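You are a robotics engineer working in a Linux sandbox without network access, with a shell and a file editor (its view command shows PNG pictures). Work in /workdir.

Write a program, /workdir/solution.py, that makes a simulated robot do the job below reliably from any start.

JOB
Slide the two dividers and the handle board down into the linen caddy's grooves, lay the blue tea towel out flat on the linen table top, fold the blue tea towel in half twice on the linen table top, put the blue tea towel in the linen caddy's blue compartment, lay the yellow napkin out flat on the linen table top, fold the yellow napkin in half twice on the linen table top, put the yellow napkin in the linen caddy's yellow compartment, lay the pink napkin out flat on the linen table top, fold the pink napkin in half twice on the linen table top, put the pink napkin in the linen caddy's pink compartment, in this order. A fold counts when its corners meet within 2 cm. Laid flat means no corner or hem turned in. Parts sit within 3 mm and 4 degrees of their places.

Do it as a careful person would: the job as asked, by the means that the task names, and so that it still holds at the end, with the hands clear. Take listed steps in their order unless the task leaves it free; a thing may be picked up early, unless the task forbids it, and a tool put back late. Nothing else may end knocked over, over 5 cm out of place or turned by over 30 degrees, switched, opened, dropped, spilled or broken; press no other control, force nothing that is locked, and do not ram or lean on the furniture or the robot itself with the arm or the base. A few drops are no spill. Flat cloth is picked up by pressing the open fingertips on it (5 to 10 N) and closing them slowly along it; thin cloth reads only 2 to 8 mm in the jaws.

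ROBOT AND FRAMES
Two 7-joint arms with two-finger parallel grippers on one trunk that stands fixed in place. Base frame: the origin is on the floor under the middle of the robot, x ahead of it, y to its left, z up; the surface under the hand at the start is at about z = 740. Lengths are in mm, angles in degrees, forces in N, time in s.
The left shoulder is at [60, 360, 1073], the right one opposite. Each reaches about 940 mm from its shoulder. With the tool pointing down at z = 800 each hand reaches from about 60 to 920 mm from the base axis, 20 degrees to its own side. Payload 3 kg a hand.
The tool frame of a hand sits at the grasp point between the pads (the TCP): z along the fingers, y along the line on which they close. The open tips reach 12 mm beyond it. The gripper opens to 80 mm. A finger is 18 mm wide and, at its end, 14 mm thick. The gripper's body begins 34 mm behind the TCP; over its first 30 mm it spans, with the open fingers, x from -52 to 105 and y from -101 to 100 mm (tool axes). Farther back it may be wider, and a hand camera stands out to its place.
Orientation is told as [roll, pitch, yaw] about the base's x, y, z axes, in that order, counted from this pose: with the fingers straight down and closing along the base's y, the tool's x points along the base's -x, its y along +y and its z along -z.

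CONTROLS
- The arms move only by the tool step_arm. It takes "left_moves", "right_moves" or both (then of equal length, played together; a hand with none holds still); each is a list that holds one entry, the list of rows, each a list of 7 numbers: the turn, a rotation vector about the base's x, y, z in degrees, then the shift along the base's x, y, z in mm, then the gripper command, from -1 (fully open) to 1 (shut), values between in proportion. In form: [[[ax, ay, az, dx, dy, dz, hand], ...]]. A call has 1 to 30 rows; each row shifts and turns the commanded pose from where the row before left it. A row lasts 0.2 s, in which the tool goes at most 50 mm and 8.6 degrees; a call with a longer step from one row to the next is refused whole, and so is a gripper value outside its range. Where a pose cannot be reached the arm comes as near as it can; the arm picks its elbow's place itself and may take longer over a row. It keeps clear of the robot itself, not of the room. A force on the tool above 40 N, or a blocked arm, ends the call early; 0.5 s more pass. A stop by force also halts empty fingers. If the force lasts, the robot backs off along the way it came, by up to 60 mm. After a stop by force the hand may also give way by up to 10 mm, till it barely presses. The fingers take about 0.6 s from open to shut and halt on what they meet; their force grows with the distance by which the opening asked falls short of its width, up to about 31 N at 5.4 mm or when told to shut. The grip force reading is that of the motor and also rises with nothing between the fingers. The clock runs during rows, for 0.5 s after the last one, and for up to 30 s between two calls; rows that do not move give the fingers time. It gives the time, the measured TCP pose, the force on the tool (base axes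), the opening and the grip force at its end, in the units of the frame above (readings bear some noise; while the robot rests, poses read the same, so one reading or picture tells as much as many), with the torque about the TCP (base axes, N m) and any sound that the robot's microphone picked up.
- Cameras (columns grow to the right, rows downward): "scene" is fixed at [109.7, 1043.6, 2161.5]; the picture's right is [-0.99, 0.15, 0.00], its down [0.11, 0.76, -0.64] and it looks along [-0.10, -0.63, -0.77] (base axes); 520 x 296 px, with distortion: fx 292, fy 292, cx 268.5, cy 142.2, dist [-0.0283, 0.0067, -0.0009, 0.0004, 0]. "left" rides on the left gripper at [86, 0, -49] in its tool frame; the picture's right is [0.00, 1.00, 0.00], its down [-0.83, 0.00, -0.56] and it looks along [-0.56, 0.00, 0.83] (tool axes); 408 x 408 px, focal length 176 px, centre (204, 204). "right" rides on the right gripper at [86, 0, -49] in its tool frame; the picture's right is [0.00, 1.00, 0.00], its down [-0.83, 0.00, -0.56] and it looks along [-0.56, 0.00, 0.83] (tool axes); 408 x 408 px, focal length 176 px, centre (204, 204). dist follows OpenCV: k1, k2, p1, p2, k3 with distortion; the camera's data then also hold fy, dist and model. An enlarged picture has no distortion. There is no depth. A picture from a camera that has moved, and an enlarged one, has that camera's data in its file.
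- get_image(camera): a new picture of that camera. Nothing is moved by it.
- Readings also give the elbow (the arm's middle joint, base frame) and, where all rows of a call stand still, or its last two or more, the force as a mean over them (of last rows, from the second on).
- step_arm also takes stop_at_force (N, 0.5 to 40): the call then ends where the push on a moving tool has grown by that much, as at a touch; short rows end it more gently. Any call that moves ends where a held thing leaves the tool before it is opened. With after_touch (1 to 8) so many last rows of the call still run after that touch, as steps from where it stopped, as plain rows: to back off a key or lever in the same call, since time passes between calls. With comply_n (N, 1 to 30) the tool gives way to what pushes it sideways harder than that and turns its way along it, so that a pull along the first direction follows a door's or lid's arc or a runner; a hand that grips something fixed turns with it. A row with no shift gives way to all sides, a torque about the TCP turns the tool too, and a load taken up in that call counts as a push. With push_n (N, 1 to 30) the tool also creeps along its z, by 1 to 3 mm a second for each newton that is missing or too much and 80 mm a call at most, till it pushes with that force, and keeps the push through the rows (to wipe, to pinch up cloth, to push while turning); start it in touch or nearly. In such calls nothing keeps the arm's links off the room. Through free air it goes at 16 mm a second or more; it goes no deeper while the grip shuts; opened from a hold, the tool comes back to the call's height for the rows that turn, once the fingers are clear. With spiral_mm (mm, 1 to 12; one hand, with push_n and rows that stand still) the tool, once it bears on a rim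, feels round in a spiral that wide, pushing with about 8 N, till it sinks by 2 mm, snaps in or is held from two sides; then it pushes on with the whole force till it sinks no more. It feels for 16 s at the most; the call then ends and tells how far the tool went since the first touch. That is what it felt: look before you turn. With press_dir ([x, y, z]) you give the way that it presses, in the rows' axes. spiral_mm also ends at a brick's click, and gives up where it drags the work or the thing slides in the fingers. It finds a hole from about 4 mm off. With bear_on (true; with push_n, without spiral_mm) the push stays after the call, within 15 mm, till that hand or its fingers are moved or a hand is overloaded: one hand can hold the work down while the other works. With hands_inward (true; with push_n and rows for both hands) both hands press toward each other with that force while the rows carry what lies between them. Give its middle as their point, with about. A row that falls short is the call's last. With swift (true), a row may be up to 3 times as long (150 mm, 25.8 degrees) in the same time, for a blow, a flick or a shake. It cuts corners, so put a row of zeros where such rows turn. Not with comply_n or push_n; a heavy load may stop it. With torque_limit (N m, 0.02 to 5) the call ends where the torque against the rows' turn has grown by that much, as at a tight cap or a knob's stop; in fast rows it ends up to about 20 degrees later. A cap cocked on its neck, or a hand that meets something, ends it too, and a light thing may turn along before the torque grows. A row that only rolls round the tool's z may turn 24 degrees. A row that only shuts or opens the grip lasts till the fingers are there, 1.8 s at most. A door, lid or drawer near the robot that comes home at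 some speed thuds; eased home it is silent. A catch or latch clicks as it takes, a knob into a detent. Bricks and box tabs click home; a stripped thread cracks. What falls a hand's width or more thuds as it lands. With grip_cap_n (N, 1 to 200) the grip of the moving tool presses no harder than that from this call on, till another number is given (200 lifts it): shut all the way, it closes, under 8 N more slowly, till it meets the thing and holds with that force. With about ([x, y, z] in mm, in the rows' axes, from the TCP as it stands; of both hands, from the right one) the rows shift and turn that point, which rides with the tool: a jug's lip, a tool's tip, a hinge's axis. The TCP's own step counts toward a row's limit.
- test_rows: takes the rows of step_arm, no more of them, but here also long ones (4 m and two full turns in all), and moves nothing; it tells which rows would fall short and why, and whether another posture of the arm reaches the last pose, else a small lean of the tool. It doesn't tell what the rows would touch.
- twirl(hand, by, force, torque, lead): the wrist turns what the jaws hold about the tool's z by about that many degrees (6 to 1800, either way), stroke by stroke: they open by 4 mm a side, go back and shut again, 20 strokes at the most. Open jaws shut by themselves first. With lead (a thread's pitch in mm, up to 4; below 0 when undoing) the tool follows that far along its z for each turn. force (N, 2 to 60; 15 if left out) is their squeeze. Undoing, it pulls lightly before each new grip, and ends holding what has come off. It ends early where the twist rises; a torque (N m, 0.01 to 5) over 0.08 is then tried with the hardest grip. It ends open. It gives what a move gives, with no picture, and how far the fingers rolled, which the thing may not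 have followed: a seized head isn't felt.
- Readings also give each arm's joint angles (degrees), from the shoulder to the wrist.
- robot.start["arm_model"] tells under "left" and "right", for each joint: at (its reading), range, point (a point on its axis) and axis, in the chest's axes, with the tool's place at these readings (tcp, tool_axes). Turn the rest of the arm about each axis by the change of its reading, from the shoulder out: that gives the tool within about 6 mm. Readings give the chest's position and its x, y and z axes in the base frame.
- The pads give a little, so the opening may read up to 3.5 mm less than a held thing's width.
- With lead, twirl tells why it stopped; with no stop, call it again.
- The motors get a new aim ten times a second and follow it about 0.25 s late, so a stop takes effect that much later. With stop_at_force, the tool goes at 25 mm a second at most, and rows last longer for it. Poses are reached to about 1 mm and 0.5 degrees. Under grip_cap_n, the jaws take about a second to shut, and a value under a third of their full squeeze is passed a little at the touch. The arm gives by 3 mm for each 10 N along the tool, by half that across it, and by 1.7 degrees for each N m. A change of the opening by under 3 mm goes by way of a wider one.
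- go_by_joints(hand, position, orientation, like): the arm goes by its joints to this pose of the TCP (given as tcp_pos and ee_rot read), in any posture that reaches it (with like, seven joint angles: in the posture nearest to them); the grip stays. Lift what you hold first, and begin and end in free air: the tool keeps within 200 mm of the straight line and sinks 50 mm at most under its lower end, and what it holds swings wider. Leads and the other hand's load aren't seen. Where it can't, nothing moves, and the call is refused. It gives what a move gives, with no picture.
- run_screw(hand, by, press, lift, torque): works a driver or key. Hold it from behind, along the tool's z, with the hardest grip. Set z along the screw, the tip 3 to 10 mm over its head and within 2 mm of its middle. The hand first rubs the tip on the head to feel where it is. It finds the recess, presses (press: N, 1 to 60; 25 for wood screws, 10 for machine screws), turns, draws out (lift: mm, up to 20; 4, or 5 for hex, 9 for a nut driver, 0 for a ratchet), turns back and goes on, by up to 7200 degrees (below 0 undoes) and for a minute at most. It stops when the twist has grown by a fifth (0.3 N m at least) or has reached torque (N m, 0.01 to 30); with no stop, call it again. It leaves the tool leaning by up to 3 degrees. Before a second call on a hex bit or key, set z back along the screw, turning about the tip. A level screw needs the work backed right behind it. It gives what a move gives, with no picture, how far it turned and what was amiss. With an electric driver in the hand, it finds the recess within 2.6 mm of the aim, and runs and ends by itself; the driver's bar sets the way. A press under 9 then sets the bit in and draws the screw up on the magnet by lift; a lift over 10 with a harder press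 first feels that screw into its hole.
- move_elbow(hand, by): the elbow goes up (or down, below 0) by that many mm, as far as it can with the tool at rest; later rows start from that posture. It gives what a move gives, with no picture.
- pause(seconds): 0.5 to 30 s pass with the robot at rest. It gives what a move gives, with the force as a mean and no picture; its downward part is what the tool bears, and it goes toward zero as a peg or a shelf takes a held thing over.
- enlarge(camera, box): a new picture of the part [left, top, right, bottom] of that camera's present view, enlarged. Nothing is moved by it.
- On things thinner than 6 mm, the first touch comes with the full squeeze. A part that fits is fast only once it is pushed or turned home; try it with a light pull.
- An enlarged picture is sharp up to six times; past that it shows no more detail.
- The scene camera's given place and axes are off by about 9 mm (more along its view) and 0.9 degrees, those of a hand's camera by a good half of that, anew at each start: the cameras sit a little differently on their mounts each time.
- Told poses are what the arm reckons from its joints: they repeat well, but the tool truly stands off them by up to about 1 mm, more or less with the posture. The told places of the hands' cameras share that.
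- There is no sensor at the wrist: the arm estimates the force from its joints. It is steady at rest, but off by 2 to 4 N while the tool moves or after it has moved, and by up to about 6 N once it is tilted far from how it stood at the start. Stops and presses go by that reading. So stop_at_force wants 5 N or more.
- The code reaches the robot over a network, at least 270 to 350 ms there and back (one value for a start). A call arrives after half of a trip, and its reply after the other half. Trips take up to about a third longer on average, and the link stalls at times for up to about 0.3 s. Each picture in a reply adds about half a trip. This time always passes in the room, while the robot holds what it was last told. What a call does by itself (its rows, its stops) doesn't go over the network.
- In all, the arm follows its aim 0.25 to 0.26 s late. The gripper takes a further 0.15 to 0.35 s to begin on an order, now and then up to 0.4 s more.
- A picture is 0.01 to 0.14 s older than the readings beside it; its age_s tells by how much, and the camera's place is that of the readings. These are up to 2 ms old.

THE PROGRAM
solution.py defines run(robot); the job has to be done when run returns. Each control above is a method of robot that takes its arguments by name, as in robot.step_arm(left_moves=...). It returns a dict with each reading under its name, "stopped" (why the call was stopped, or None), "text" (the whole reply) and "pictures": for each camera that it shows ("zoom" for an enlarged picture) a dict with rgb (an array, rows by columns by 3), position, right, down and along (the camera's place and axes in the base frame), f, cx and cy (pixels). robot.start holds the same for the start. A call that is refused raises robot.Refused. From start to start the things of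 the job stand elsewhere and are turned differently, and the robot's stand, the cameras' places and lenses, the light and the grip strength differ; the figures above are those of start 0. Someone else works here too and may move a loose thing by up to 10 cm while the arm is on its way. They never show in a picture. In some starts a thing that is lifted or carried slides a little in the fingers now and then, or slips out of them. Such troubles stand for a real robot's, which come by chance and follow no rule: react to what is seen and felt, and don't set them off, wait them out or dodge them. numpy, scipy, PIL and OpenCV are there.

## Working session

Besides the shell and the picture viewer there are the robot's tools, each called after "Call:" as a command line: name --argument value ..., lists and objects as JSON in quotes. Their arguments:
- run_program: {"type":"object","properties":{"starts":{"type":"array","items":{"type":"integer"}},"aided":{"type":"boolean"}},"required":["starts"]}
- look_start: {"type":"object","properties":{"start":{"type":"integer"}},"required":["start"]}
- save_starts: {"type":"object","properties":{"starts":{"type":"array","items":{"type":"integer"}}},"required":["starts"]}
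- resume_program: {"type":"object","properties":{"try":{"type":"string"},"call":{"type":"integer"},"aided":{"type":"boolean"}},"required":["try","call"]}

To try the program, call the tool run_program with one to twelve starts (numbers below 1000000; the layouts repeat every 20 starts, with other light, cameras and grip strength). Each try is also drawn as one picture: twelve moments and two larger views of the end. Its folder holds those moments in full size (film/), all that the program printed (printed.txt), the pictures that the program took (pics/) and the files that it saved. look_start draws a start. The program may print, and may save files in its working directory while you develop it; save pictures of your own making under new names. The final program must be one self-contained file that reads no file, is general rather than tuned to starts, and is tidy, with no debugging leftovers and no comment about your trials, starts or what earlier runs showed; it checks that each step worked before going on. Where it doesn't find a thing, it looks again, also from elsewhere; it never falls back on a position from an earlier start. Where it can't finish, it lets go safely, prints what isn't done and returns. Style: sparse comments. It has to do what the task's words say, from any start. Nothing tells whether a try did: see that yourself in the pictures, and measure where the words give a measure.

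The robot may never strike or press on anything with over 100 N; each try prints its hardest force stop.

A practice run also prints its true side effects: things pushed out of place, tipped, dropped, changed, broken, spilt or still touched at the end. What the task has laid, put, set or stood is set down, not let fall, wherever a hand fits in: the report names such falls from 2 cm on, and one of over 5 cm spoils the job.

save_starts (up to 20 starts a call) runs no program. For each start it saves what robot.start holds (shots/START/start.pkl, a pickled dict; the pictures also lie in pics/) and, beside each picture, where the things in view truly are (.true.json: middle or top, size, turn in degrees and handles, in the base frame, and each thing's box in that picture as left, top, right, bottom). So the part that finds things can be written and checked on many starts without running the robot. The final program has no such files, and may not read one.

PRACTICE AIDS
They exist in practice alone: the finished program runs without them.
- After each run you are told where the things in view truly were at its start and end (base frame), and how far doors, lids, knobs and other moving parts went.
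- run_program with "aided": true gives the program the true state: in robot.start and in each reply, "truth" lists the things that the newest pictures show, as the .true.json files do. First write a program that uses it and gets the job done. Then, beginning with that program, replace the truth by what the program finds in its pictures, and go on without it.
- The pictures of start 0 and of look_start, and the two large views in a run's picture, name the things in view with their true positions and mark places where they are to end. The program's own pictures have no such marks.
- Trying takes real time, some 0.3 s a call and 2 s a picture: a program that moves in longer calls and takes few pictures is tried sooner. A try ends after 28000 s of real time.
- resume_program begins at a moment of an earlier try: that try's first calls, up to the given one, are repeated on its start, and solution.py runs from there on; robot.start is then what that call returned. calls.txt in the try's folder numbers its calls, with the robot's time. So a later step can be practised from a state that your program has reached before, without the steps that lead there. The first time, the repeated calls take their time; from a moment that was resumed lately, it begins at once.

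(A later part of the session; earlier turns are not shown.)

View /workdir/view/starts0.png

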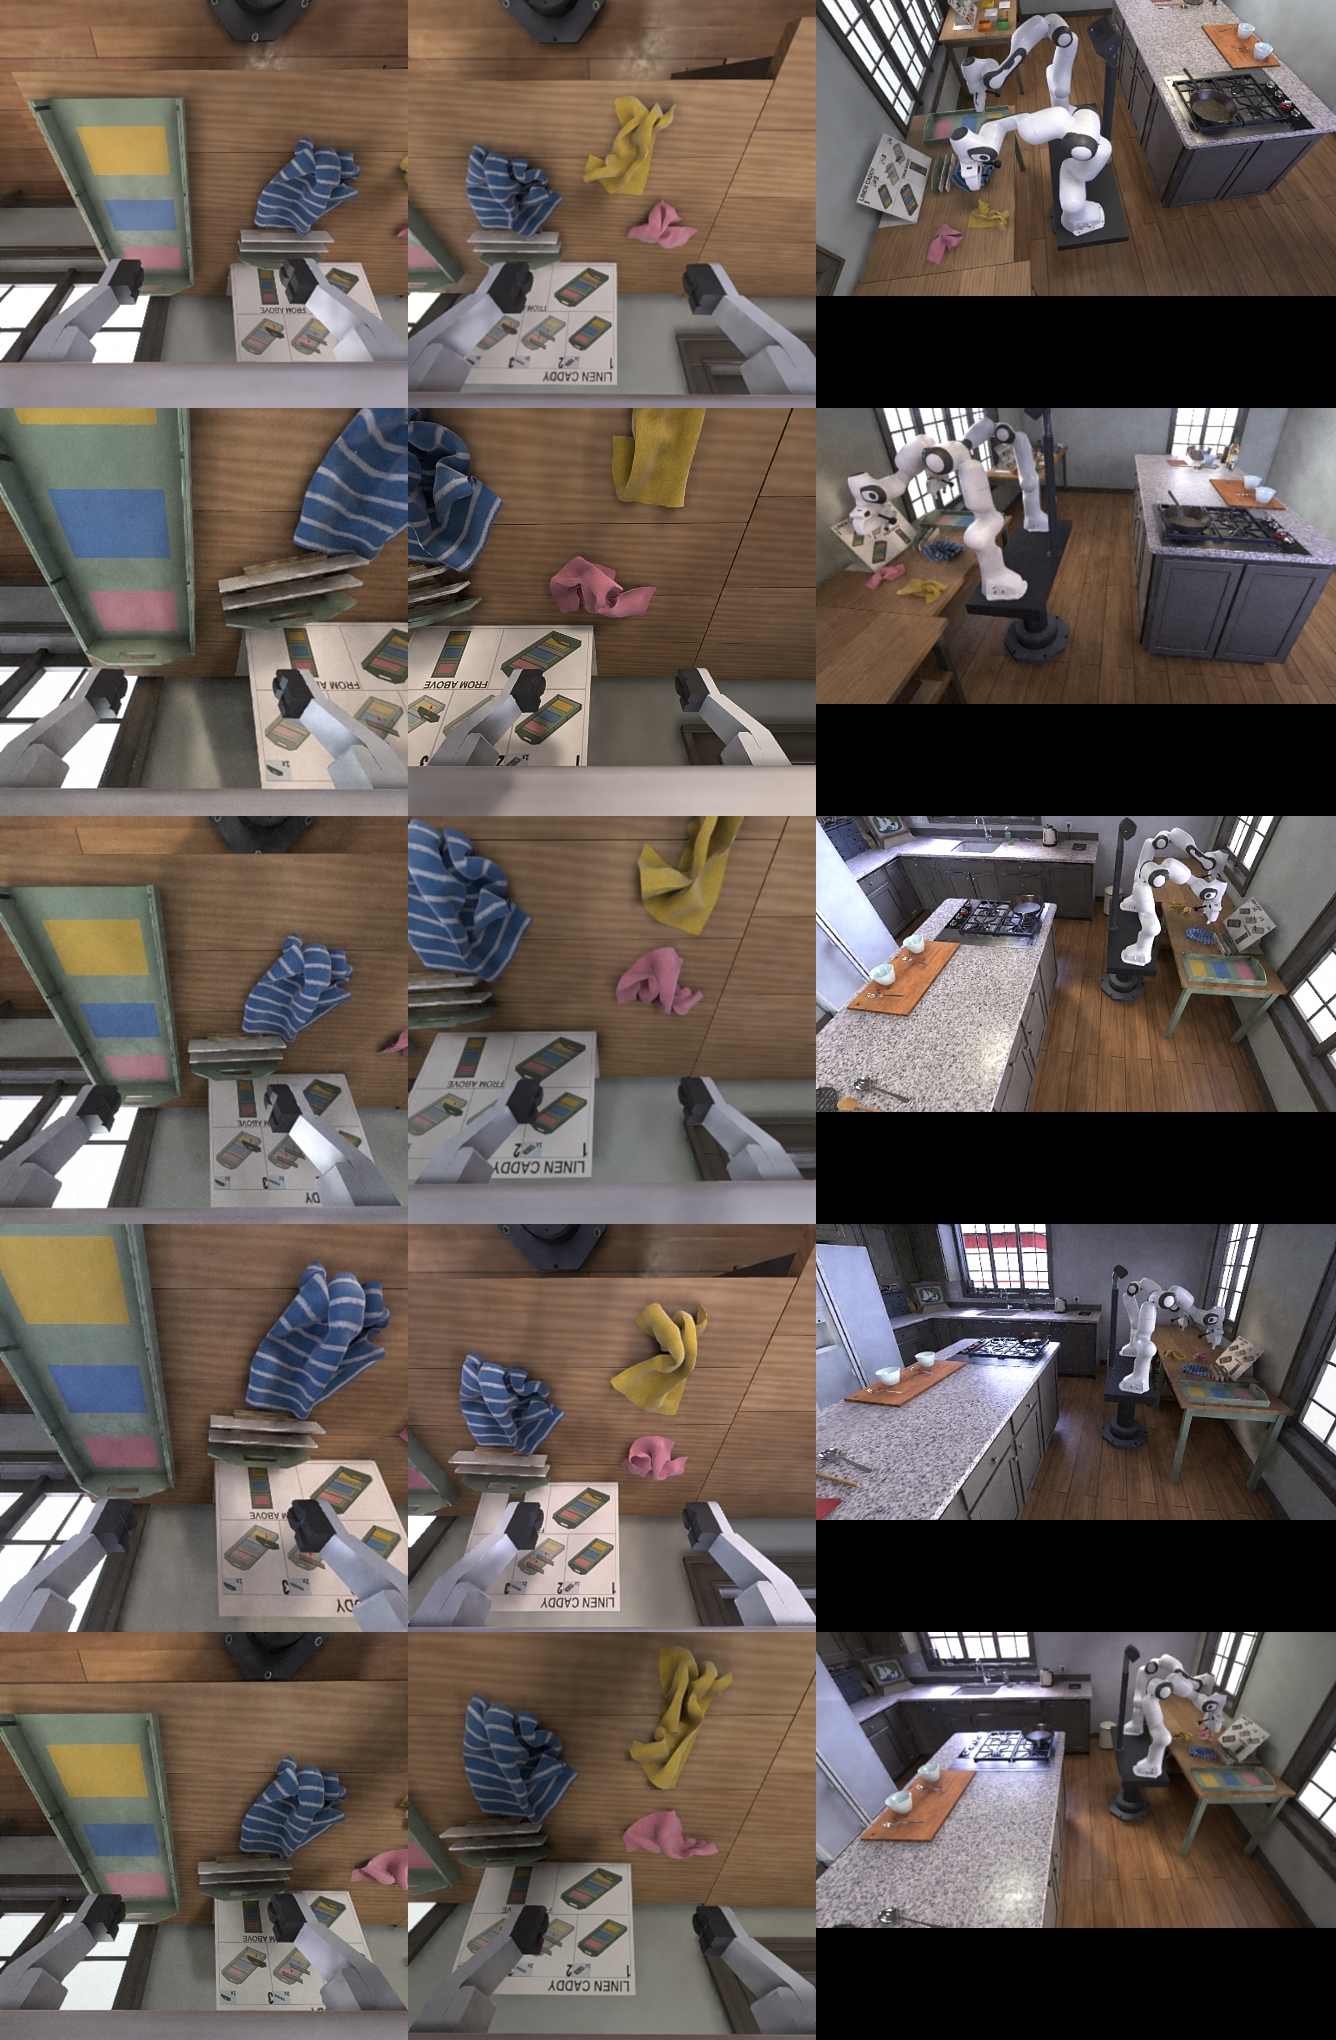

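View /workdir/view/starts2.png

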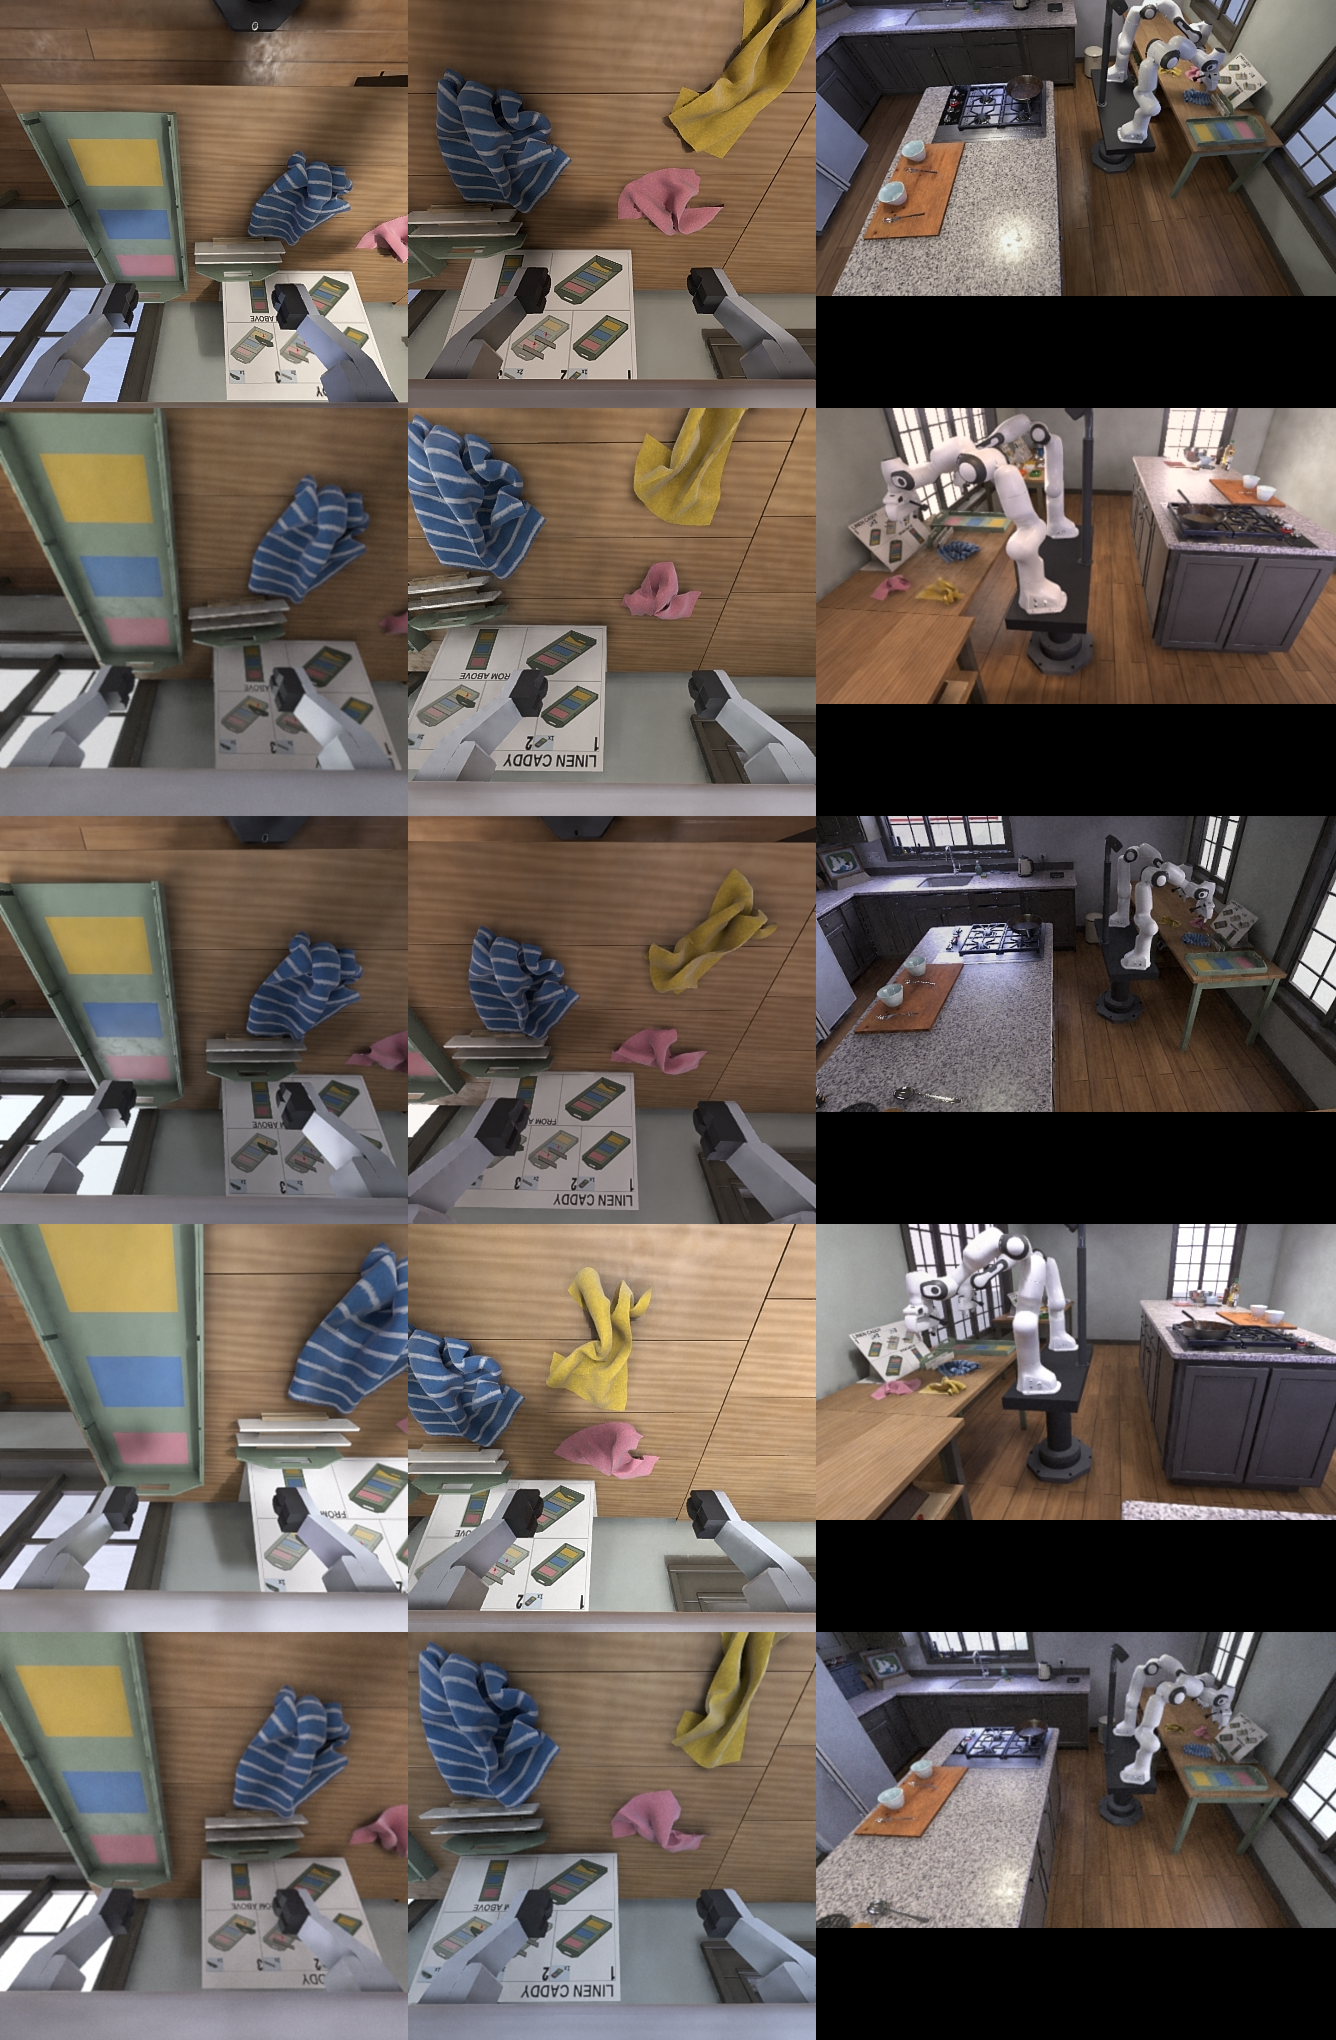

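```bash
cd /workdir; mkdir -p exp; cat > exp/base.py <<'E'
import time, json, pickle
import numpy as np, cv2
from scipy.spatial.transform import Rotation as Rot
R0 = np.diag([-1., 1., -1.])
def ori(roll=0, pitch=0, yaw=0):
    return Rot.from_euler('xyz', [roll, pitch, yaw], degrees=True).as_matrix() @ R0
class Bot:
    def __init__(s, robot):
        s.r = robot; s.last = robot.start
        s.grip = {h: 1 - 2 * min(80, s.last[h + '_gripper_width']) / 80 for h in ('left', 'right')}
        for h in s.grip:
            if s.last[h + '_finger_force'] > 5: s.grip[h] = 1
    def pos(s, h): return np.array(s.last[h + '_tcp_pos'], float)
    def rot(s, h): return ori(*s.last[h + '_ee_rot'])
    def call(s, name, **k):
        t = time.time()
        r = getattr(s.r, name)(**k)
        if 'left_tcp_pos' in r: s.last = {**s.last, **r}
        return r
    def rows(s, h, p, R, n, g):
        dp = (np.array(p, float) - s.pos(h)) / n
        dr = Rot.from_matrix(R @ s.rot(h).T).as_rotvec(degrees=True) / n
        return [[*map(float, dr), *map(float, dp), float(g)] for _ in range(n)]
    def move(s, tg, step=40, astep=8, n=None, **k):
        T = {}
        m = 1
        for h, t in tg.items():
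            p = s.pos(h) if t[0] is None else np.array(t[0], float)
            R = s.rot(h) if len(t) < 2 or t[1] is None else t[1]
            if len(t) > 2: s.grip[h] = t[2]
            T[h] = (p, R)
            m = max(m, int(np.ceil(np.linalg.norm(p - s.pos(h)) / step)), int(np.ceil(np.degrees(Rot.from_matrix(R @ s.rot(h).T).magnitude()) / astep)))
        m = max(m, n or 1)
        rows = {h: s.rows(h, *T[h], m, s.grip[h]) for h in T}
        for i in range(0, m, 30):
            r = s.call('step_arm', **{h + '_moves': [rows[h][i:i + 30]] for h in T}, **k)
            if r['stopped']: print('STOP', r['stopped']); break
        return r
def thing(r, name):
    tr = r['truth']
    if isinstance(tr, dict): tr = tr.get('things', tr)
    return [t for t in tr if t['name'] == name]
E
cat > exp/e1.py <<'E'
def run(robot):
    b = Bot(robot)
    print(json.dumps(robot.start['truth'])[:1500])
    cad = np.array(thing(robot.start, 'linen caddy')[0]['centre'])
    hb = np.array(thing(robot.start, 'caddy handle board')[0]['centre'])
    t=time.time()
    r = b.move({'left': ([hb[0]-250, hb[1]+100, 1050], ori(0,-15,0))})
    print(r['text'], list(r.keys()), list(r.get('pictures',{})), time.time()-t)
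    t=time.time();r = b.call('get_image', camera='left'); print(r['text'], list(r.keys()), time.time()-t)
    r = b.call('enlarge', camera='left', box=[100,130,300,330]); print(r['text'], {k:(v if k!='rgb' else v.shape) for k,v in r['pictures']['zoom'].items()})
    r = b.move({'left': ([500, 400, 1050], ori(0,34,0)), 'right': ([cad[0], cad[1], 1050], ori(0,34,0))})
    print(r['text'])
    r = b.call('get_image', camera='right')
    r = b.call('enlarge', camera='right', box=[104,64,304,264])
    r = b.call('get_image', camera='left')
    r = b.move({'right': ([cad[0]-80, cad[1], 900], ori(0,34,0))})
    r = b.call('get_image', camera='right')
    r = b.call('enlarge', camera='right', box=[24,134,184,294])
    r = b.call('enlarge', camera='right', box=[224,134,384,294])
    r = b.move({'right': ([hb[0]-40, hb[1], 950], ori(0,25,0))})
    r = b.call('get_image', camera='right')
    r = b.call('enlarge', camera='right', box=[84,104,324,344])
    r = b.move({'right': ([hb[0]-200, hb[1], 900], ori(0,-10,0))})
    r = b.call('get_image', camera='right')
    r = b.call('enlarge', camera='right', box=[84,64,324,304])
    print(json.dumps(r.get('truth'))[:3000])
E
cat exp/base.py exp/e1.py > solution.py
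```

```text
(no output)
```

Call:
run_program --starts '[0]' --aided true

```text
start 0: the program ran to its end; ended at 18 s after 17 calls; force stops 0; side effects: none; picture: runs/003_start0/film.png
truly, at the start (base frame, mm): caddy handle board middle [809.0, -18.0, 780.0], turned -91.0 degrees; white divider middle [733.0, -16.0, 765.0], turned -91.0 degrees; white divider middle [771.0, -17.0, 765.0], turned -91.0 degrees; blue tea towel middle [599.0, 7.0, 757.0], its own corners [[565.0, 61.0, 741.0], [482.0, -31.0, 741.0], [678.0, -35.0, 741.0], [622.0, 133.0, 741.0]], 40% lying open; linen table top top [724.0, -11.0, 740.0], turned -90.0 degrees; linen caddy's blue compartment top [676.0, -395.0, 748.0], turned -90.0 degrees; yellow napkin middle [493.0, 292.0, 757.0], its own corners [[410.0, 374.0, 744.0], [403.0, 261.0, 741.0], [506.0, 206.0, 741.0], [608.0, 329.0, 744.0]], 34% lying open; linen caddy's yellow compartment top [510.0, -395.0, 748.0], turned -90.0 degrees; pink napkin middle [717.0, 392.0, 756.0], its own corners [[726.0, 502.0, 741.0], [744.0, 440.0, 741.0], [769.0, 370.0, 751.0], [646.0, 418.0, 741.0]], 29% lying open; linen caddy's pink compartment top [842.0, -395.0, 748.0], turned -90.0 degrees; linen caddy middle [676.0, -395.0, 779.0], turned -90.0 degrees
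truly, at the end (base frame, mm): caddy handle board middle [809.0, -18.0, 780.0], turned -91.0 degrees; white divider middle [733.0, -16.0, 765.0], turned -91.0 degrees; white divider middle [771.0, -17.0, 765.0], turned -91.0 degrees; blue tea towel middle [599.0, 7.0, 757.0], its own corners [[565.0, 61.0, 741.0], [482.0, -31.0, 741.0], [678.0, -35.0, 741.0], [622.0, 133.0, 741.0]], 40% lying open; linen table top top [724.0, -11.0, 740.0], turned -90.0 degrees; yellow napkin middle [493.0, 292.0, 757.0], its own corners [[410.0, 374.0, 744.0], [403.0, 261.0, 741.0], [506.0, 206.0, 741.0], [608.0, 329.0, 744.0]], 34% lying open; pink napkin middle [717.0, 392.0, 756.0], its own corners [[726.0, 502.0, 741.0], [744.0, 440.0, 741.0], [769.0, 370.0, 751.0], [646.0, 418.0, 741.0]], 29% lying open; linen caddy's pink compartment top [842.0, -395.0, 748.0], turned -90.0 degrees; slotted holder middle [771.0, -17.0, 748.0], turned -91.0 degrees; caddy leaflet middle [970.0, 59.0, 873.0], turned -90.0 degrees; linen caddy middle [676.0, -395.0, 779.0], turned -90.0 degrees
idth: 80.0
right_finger_force: 0.0
right_joint angles: [-1.7, 40.4, -1.6, 60.2, -0.9, 113.5, -3.5]
right_elbow: [327.0, -370.1, 1260.0]
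left joints allow a turn about the tool's z of: [200.0, -120.0]
right joints allow a turn about the tool's z of: [130.0, -220.0]
chest position: [0.3, 0.1, 1073.0]
chest axes: [[1.0, 0.0001, -0.0002], [-0.0001, 1.0, -0.0001], [0.0002, 0.0001, 1.0]]
[{"name": "caddy handle board", "centre": [809.0, -18.0, 780.0], "size": [239.0, 6.0, 70.0], "yaw": -91.0, "tilt": 0, "foot_top_z": [745.0, 815.0]}, {"name": "white divider", "centre": [733.0, -16.0, 765.0], "size": [239.0, 6.0, 40.0], "yaw": -91.0, "tilt": 0, "foot_top_z": [745.0, 785.0]}, {"name": "white divider", "centre": [771.0, -17.0, 765.0], "size": [239.0, 6.0, 40.0], "yaw": -91.0, "tilt": 0, "foot_top_z": [745.0, 785.0]}, {"name": "blue tea towel", "centre": [599.0, 7.0, 757.0], "corners": [[482.0, -31.0, 741.0], [700.0, -99.0, 755.0], [720.0, 41.0, 766.0], [545.0, 99.0, 742.0]], "top_z": 803.0, "own_corners": [[565.0, 61.0, 741.0], [482.0, -31.0, 741.0], [678.0, -35.0, 741.0], [622.0, 133.0, 741.0]], "lies_open": 0.4}, {"name": "linen table top", "top": [724.0, -11.0, 740.0], "size": [1088.0, 690.0], "yaw": -90.0}, {"name": "linen caddy's blue compartment", "top": [676.0, -395.0, 748.0], "size": [228.0, 158.0], "yaw": -90.0}, {"name": "yellow napkin", "centre": [493.0, 292.0, 757.0], "corners": [[403.0, 261.0, 741.0], [547.0, 192.0, 764.0], [608.0, 329.0, 744.0], [410.0, 374.0, 744.0]], "top_z": 798.0, "own_corners": [[410.0, 374.0, 744.0], [403.0, 261.0, 741.0], [506.0, 206.0, 741.0], [608.0, 329.0, 744.0]], "lies_open": 0.34}, {"name": "pink napkin", "centre": [717.0, 392.0, 756.0], "corners": [[620.0, 375.0, 757.0], [745.0, 301.0, 754.0], [789.0, 464.0, 741.0], [726.0, 502.0, 741.0]], "top_z": 790.0, "own_corners": [[726.0, 502.0, 741.0], [744.0, 440.0, 741.0], [769.0, 370.0, 751.0], [646.0, 418.0, 741.0]], "lies_open":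 0.29}, {"name": "linen caddy's pink compartment", "top": [842.0, -395.0, 748.0], "size": [228.0, 158.0], "yaw": -90.0}, {"name": "slotted holder", "centre": [771.0, -17.0, 748.0], "size": [140.0, 110.0, 17.0], "yaw": -91.0, "tilt": 0, "foot_top_z": [740.0, 757.0]}, {"name": "caddy leaflet", "centre": [970.0, 59.0, 873.0], "size": [420.0, 193.0, 265.0], "yaw": -90.0, "tilt": 0, "foot_top_z": [740.0, 1005.0]}, {"name": "linen caddy", "centre": [676.0, -395.0, 779.0], "size": [250.0, 524.0, 78.0], "yaw": -90.0, "tilt": 0, "foot_top_z": [740.0, 818.0]}]
```

```bash
cd /workdir; ls runs/003_start0 runs/003_start0/pics; cat runs/003_start0/calls.txt; sed -n 2,60p runs/003_start0/printed.txt | cut -c1-600
cat > tools/mont.py <<'E'
import sys
from PIL import Image, ImageDraw
def mont(files,out,cols=3,size=None):
    ims=[Image.open(f).convert('RGB') for f in files]
    if size: ims=[i.resize((size,int(size*i.height/i.width)),Image.LANCZOS) for i in ims]
    w=max(i.width for i in ims);h=max(i.height for i in ims)
    rows=(len(ims)+cols-1)//cols
    W=Image.new('RGB',(w*min(cols,len(ims)),h*rows))
    for k,i in enumerate(ims):
        ImageDraw.Draw(i).text((2,2),files[k].split('/')[-1][:-4],fill=(255,255,0))
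        W.paste(i,(w*(k%cols),h*(k//cols)))
    W.save(out)
if __name__=='__main__':
    mont(sys.argv[4:],sys.argv[1],int(sys.argv[2]),int(sys.argv[3]) or None)
E
python3 -c "
from PIL import Image;import glob
for f in sorted(glob.glob('runs/003_start0/pics/*.png')): print(f,Image.open(f).size)"
```

```text
runs/003_start0:
calls.txt
film
film.png
pics
printed.txt
solution.py

runs/003_start0/pics:
000_left.json
000_left.png
000_right.json
000_right.png
000_scene.json
000_scene.png
002_left.json
002_left.png
003_zoom.json
003_zoom.png
006_right.json
006_right.png
007_zoom.json
007_zoom.png
008_left.json
008_left.png
010_right.json
010_right.png
011_zoom.json
011_zoom.png
012_zoom.json
012_zoom.png
015_right.json
015_right.png
016_zoom.json
016_zoom.png
018_right.json
018_right.png
019_zoom.json
019_zoom.png
1 1.9 s step_arm
2 2.2 s get_image
3 2.8 s enlarge
4 5.6 s step_arm
5 5.9 s get_image
6 6.4 s enlarge
7 6.8 s get_image
8 8.8 s step_arm
9 9.1 s get_image
10 9.6 s enlarge
11 10.1 s enlarge
12 13.2 s step_arm
13 13.5 s get_image
14 14.0 s enlarge
15 16.5 s step_arm
16 16.8 s get_image
17 17.3 s enlarge
time_s: 1.9
left_tcp_pos: [559.0, 81.3, 1050.0]
left_ee_rot: [0.1, -14.9, -0.1]
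left_force: [-1.0, 0.6, 0.2]
left_wrist_torque: [-0.01, -0.15, -0.07]
left_gripper_width: 80.0
left_finger_force: 0.1
left_joint angles: [8.7, -0.4, 21.9, 126.0, -11.2, 42.0, 38.0]
left_elbow: [128.9, 317.9, 1389.0]
right_tcp_pos: [483.3, -230.4, 1058.1]
right_ee_rot: [0.0, 0.0, 0.0]
right_force: [0.1, 0.1, -0.1]
right_wrist_torque: [0.18, -0.02, 0.1]
right_gripper_width: 80.0
right_finger_force: 0.1
right_joint angles: [8.6, -17.3, 8.0, 139.2, 2.8, 58.0, 14.8]
right_elbow: [42.1, -350.9, 1399.2]
left joints allow a turn about the tool's z of: [240.0, -80.0]
chest position: [0.0, 0.1, 1073.0]
chest axes: [[1.0, 0.0, 0.0001], [0.0, 1.0, -0.0001], [-0.0001, 0.0001, 1.0]] ['stopped', 'text', 'time_s', 'left_tcp_pos', 'left_ee_rot', 'left_force', 'left_wrist_torque', 'left_gripper_width', 'left_finger_force', 'left_joint angles', 'left_elbow', 'right_tcp_pos', 'right_ee_rot', 'right_force', 'right_wrist_torque', 'right_gripper_width', 'right_finger_force', 'right_joint angles', 'right_elbow', "left joints allow a turn about the tool's z of", 'chest position', 'chest axes', 'truth', 'pictures'] [] 1.3238587379455566
taken ['stopped', 'text', 'taken', 'truth', 'pictures'] 1.2059133052825928
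2.04 times; it has an f, cx and cy of its own {'position': array([ 463.7,   81.7, 1075.4]), 'right': array([1.7e-03, 1.0e+00, 4.0e-04]), 'down': array([ 0.6531, -0.0014,  0.7573]), 'along': array([ 0.7573, -0.001 , -0.6531]), 'f': 359.1, 'cx': 212.2, 'cy': 151.0, 'age_s': 0.028, 'rgb': (408, 408, 3)}
time_s: 5.6
left_tcp_pos: [500.0, 400.5, 1050.3]
left_ee_rot: [0.0, 33.6, 0.2]
left_force: [0.8, -0.3, 0.1]
left_wrist_torque: [0.0, -0.05, 0.04]
left_gripper_width: 80.0
left_finger_force: 0.0
left_joint angles: [-6.7, 4.2, 2.6, 114.2, -2.3, 95.1, -3.3]
left_elbow: [165.2, 369.0, 1382.1]
right_tcp_pos: [676.3, -395.3, 1050.7]
right_ee_rot: [0.0, 34.1, 0.1]
right_force: [-1.6, -0.8, -1.5]
right_wrist_torque: [-0.09, -0.12, -0.28]
right_gripper_width: 80.0
right_finger_force: 0.0
right_joint angles: [-1.7, 40.4, -1.6, 60.2, -0.9, 113.5, -3.5]
right_elbow: [327.0, -370.1, 1260.0]
left joints allow a turn about the tool's z of: [200.0, -120.0]
right joints allow a turn about the tool's z of: [130.0, -220.0]
chest position: [0.3, 0.1, 1073.0]
chest axes: [[1.0, 0.0001, -0.0002], [-0.0001, 1.0, -0.0001], [0.0002, 0.0001, 1.0]]
[{"name": "caddy handle board", "centre": [809.0, -18.0, 780.0], "size": [239.0, 6.0, 70.0], "yaw": -91.0, "tilt": 0, "foot_top_z": [745.0, 815.0]}, {"name": "white divider", "centre": [733.0, -16.0, 765.0], "size": [239.0, 6.0, 40.0], "yaw": -91.0, "tilt": 0, "foot_top_z": [745.0, 785.0]}, {"name": "white divider", "centre": [771.0, -17.0, 765.0], "size": [239.0, 6.0, 40.0], "yaw": -91.0, "tilt": 0, "foot_top_z": [745.0, 785.0]}, {"name": "blue tea towel", "centre": [599.0, 7.0, 757.0], "corners": [[482.0, -31.0, 741.0], [700.0, -99.0, 755.0], [720.0, 41.0, 766.0], [545.0, 99.0, 742.0]], "top
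runs/003_start0/pics/000_left.png (408, 408)
runs/003_start0/pics/000_right.png (408, 408)
runs/003_start0/pics/000_scene.png (520, 296)
runs/003_start0/pics/002_left.png (408, 408)
runs/003_start0/pics/003_zoom.png (408, 408)
runs/003_start0/pics/006_right.png (408, 408)
runs/003_start0/pics/007_zoom.png (408, 408)
runs/003_start0/pics/008_left.png (408, 408)
runs/003_start0/pics/010_right.png (408, 408)
runs/003_start0/pics/011_zoom.png (408, 408)
runs/003_start0/pics/012_zoom.png (408, 408)
runs/003_start0/pics/015_right.png (408, 408)
runs/003_start0/pics/016_zoom.png (408, 408)
runs/003_start0/pics/018_right.png (408, 408)
runs/003_start0/pics/019_zoom.png (408, 408)
```

```bash
cd /workdir; python3 tools/mont.py view/a.png 4 0 $(ls runs/003_start0/pics/*.png | grep -v 000_)
```

```text
(no output)
```

View /workdir/view/a.png

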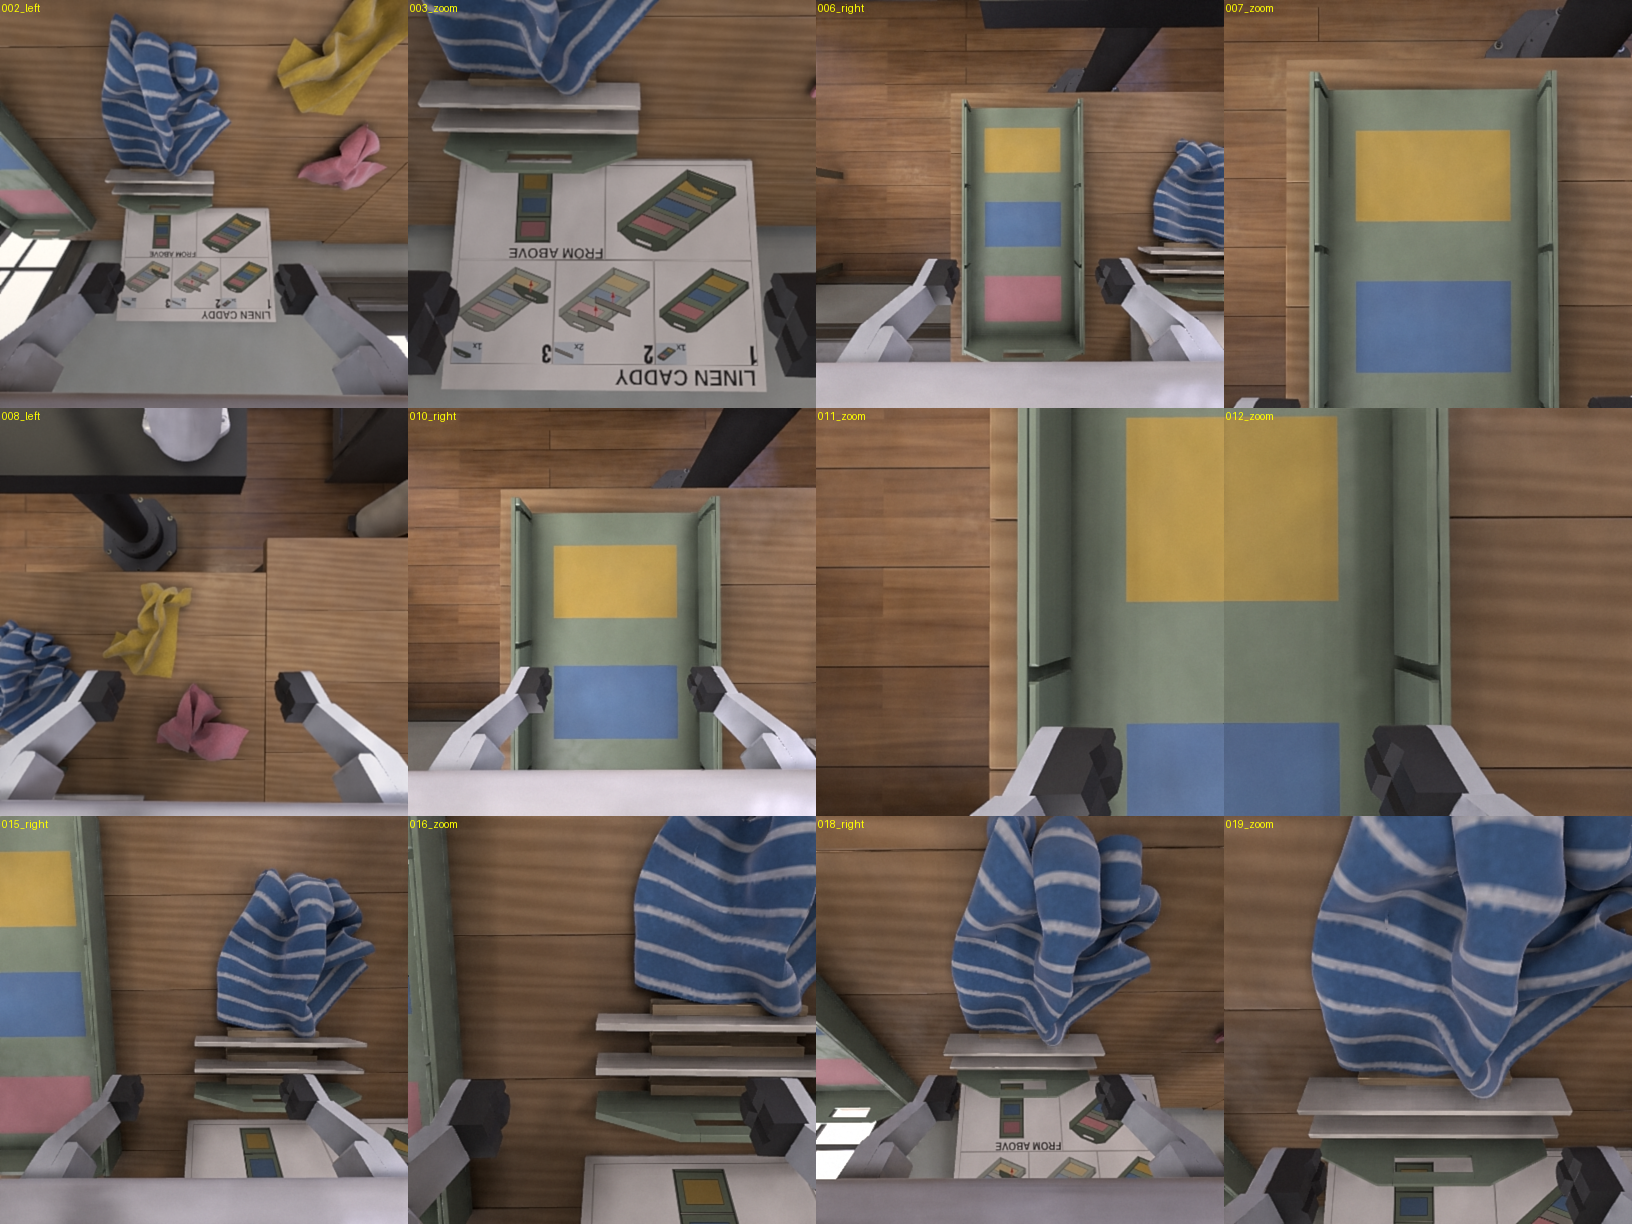

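```bash
cd /workdir; cat > exp/e2.py <<'E'
def look_at(cam, target, up=(0,0,1)):
    a = np.array(target,float)-cam; a/=np.linalg.norm(a)
    d = np.array(up,float); d -= a*(d@a); d/=np.linalg.norm(d)
    r = np.cross(d,a)
    Ct = np.array([[0,1,0],[-.827,0,-.562],[-.562,0,.827]]).T
    R = np.array([r,d,a]).T @ Ct.T
    u,_,v=np.linalg.svd(R); R=u@v
    return np.array(cam)-R@np.array([86,0,-49.]), R
def run(robot):
    b = Bot(robot)
    T0=time.time()
    def log(m,r=None):
        print(m, 'wall %.1f'%(time.time()-T0), 'sim', b.last['time_s'], b.pos('left'), b.last['left_force'], b.last['left_gripper_width'], b.last['left_finger_force'], flush=True)
    y = thing(robot.start, 'yellow napkin')[0]
    c = np.array(y['centre'])
    b.move({'left': ([c[0], c[1], 900], ori(0,0,0))}); log('above')
    r=b.call('get_image', camera='left')
    r=b.call('enlarge', camera='left', box=[104,60,304,260])
    b.move({'left': ([c[0], c[1], 758], ori(0,0,0))}, step=25); log('down')
    r=b.call('get_image', camera='left')
    b.move({'left': (None,None,1)}); log('shut')
    r=b.call('get_image', camera='left')
    b.move({'left': ([c[0], c[1], 1150],None)}, step=30); log('up')
    b.move({'left': ([450, 150, 1150],None), 'right': look_at(np.array([450,-250,1050.]),[450,150,1000])}, step=30); log('side')
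    print(b.last['text'])
    b.call('pause', seconds=2); log('pause')
    for a in (0,45,90,135):
        b.move({'left': (None,ori(0,0,-a))}); log('turn')
        r=b.call('enlarge', camera='right', box=[104,104,304,304])
        print(thing(r,'yellow napkin'))
    r=b.call('get_image', camera='left')
E
cat exp/base.py exp/e2.py > solution.py
```

```text
(no output)
```

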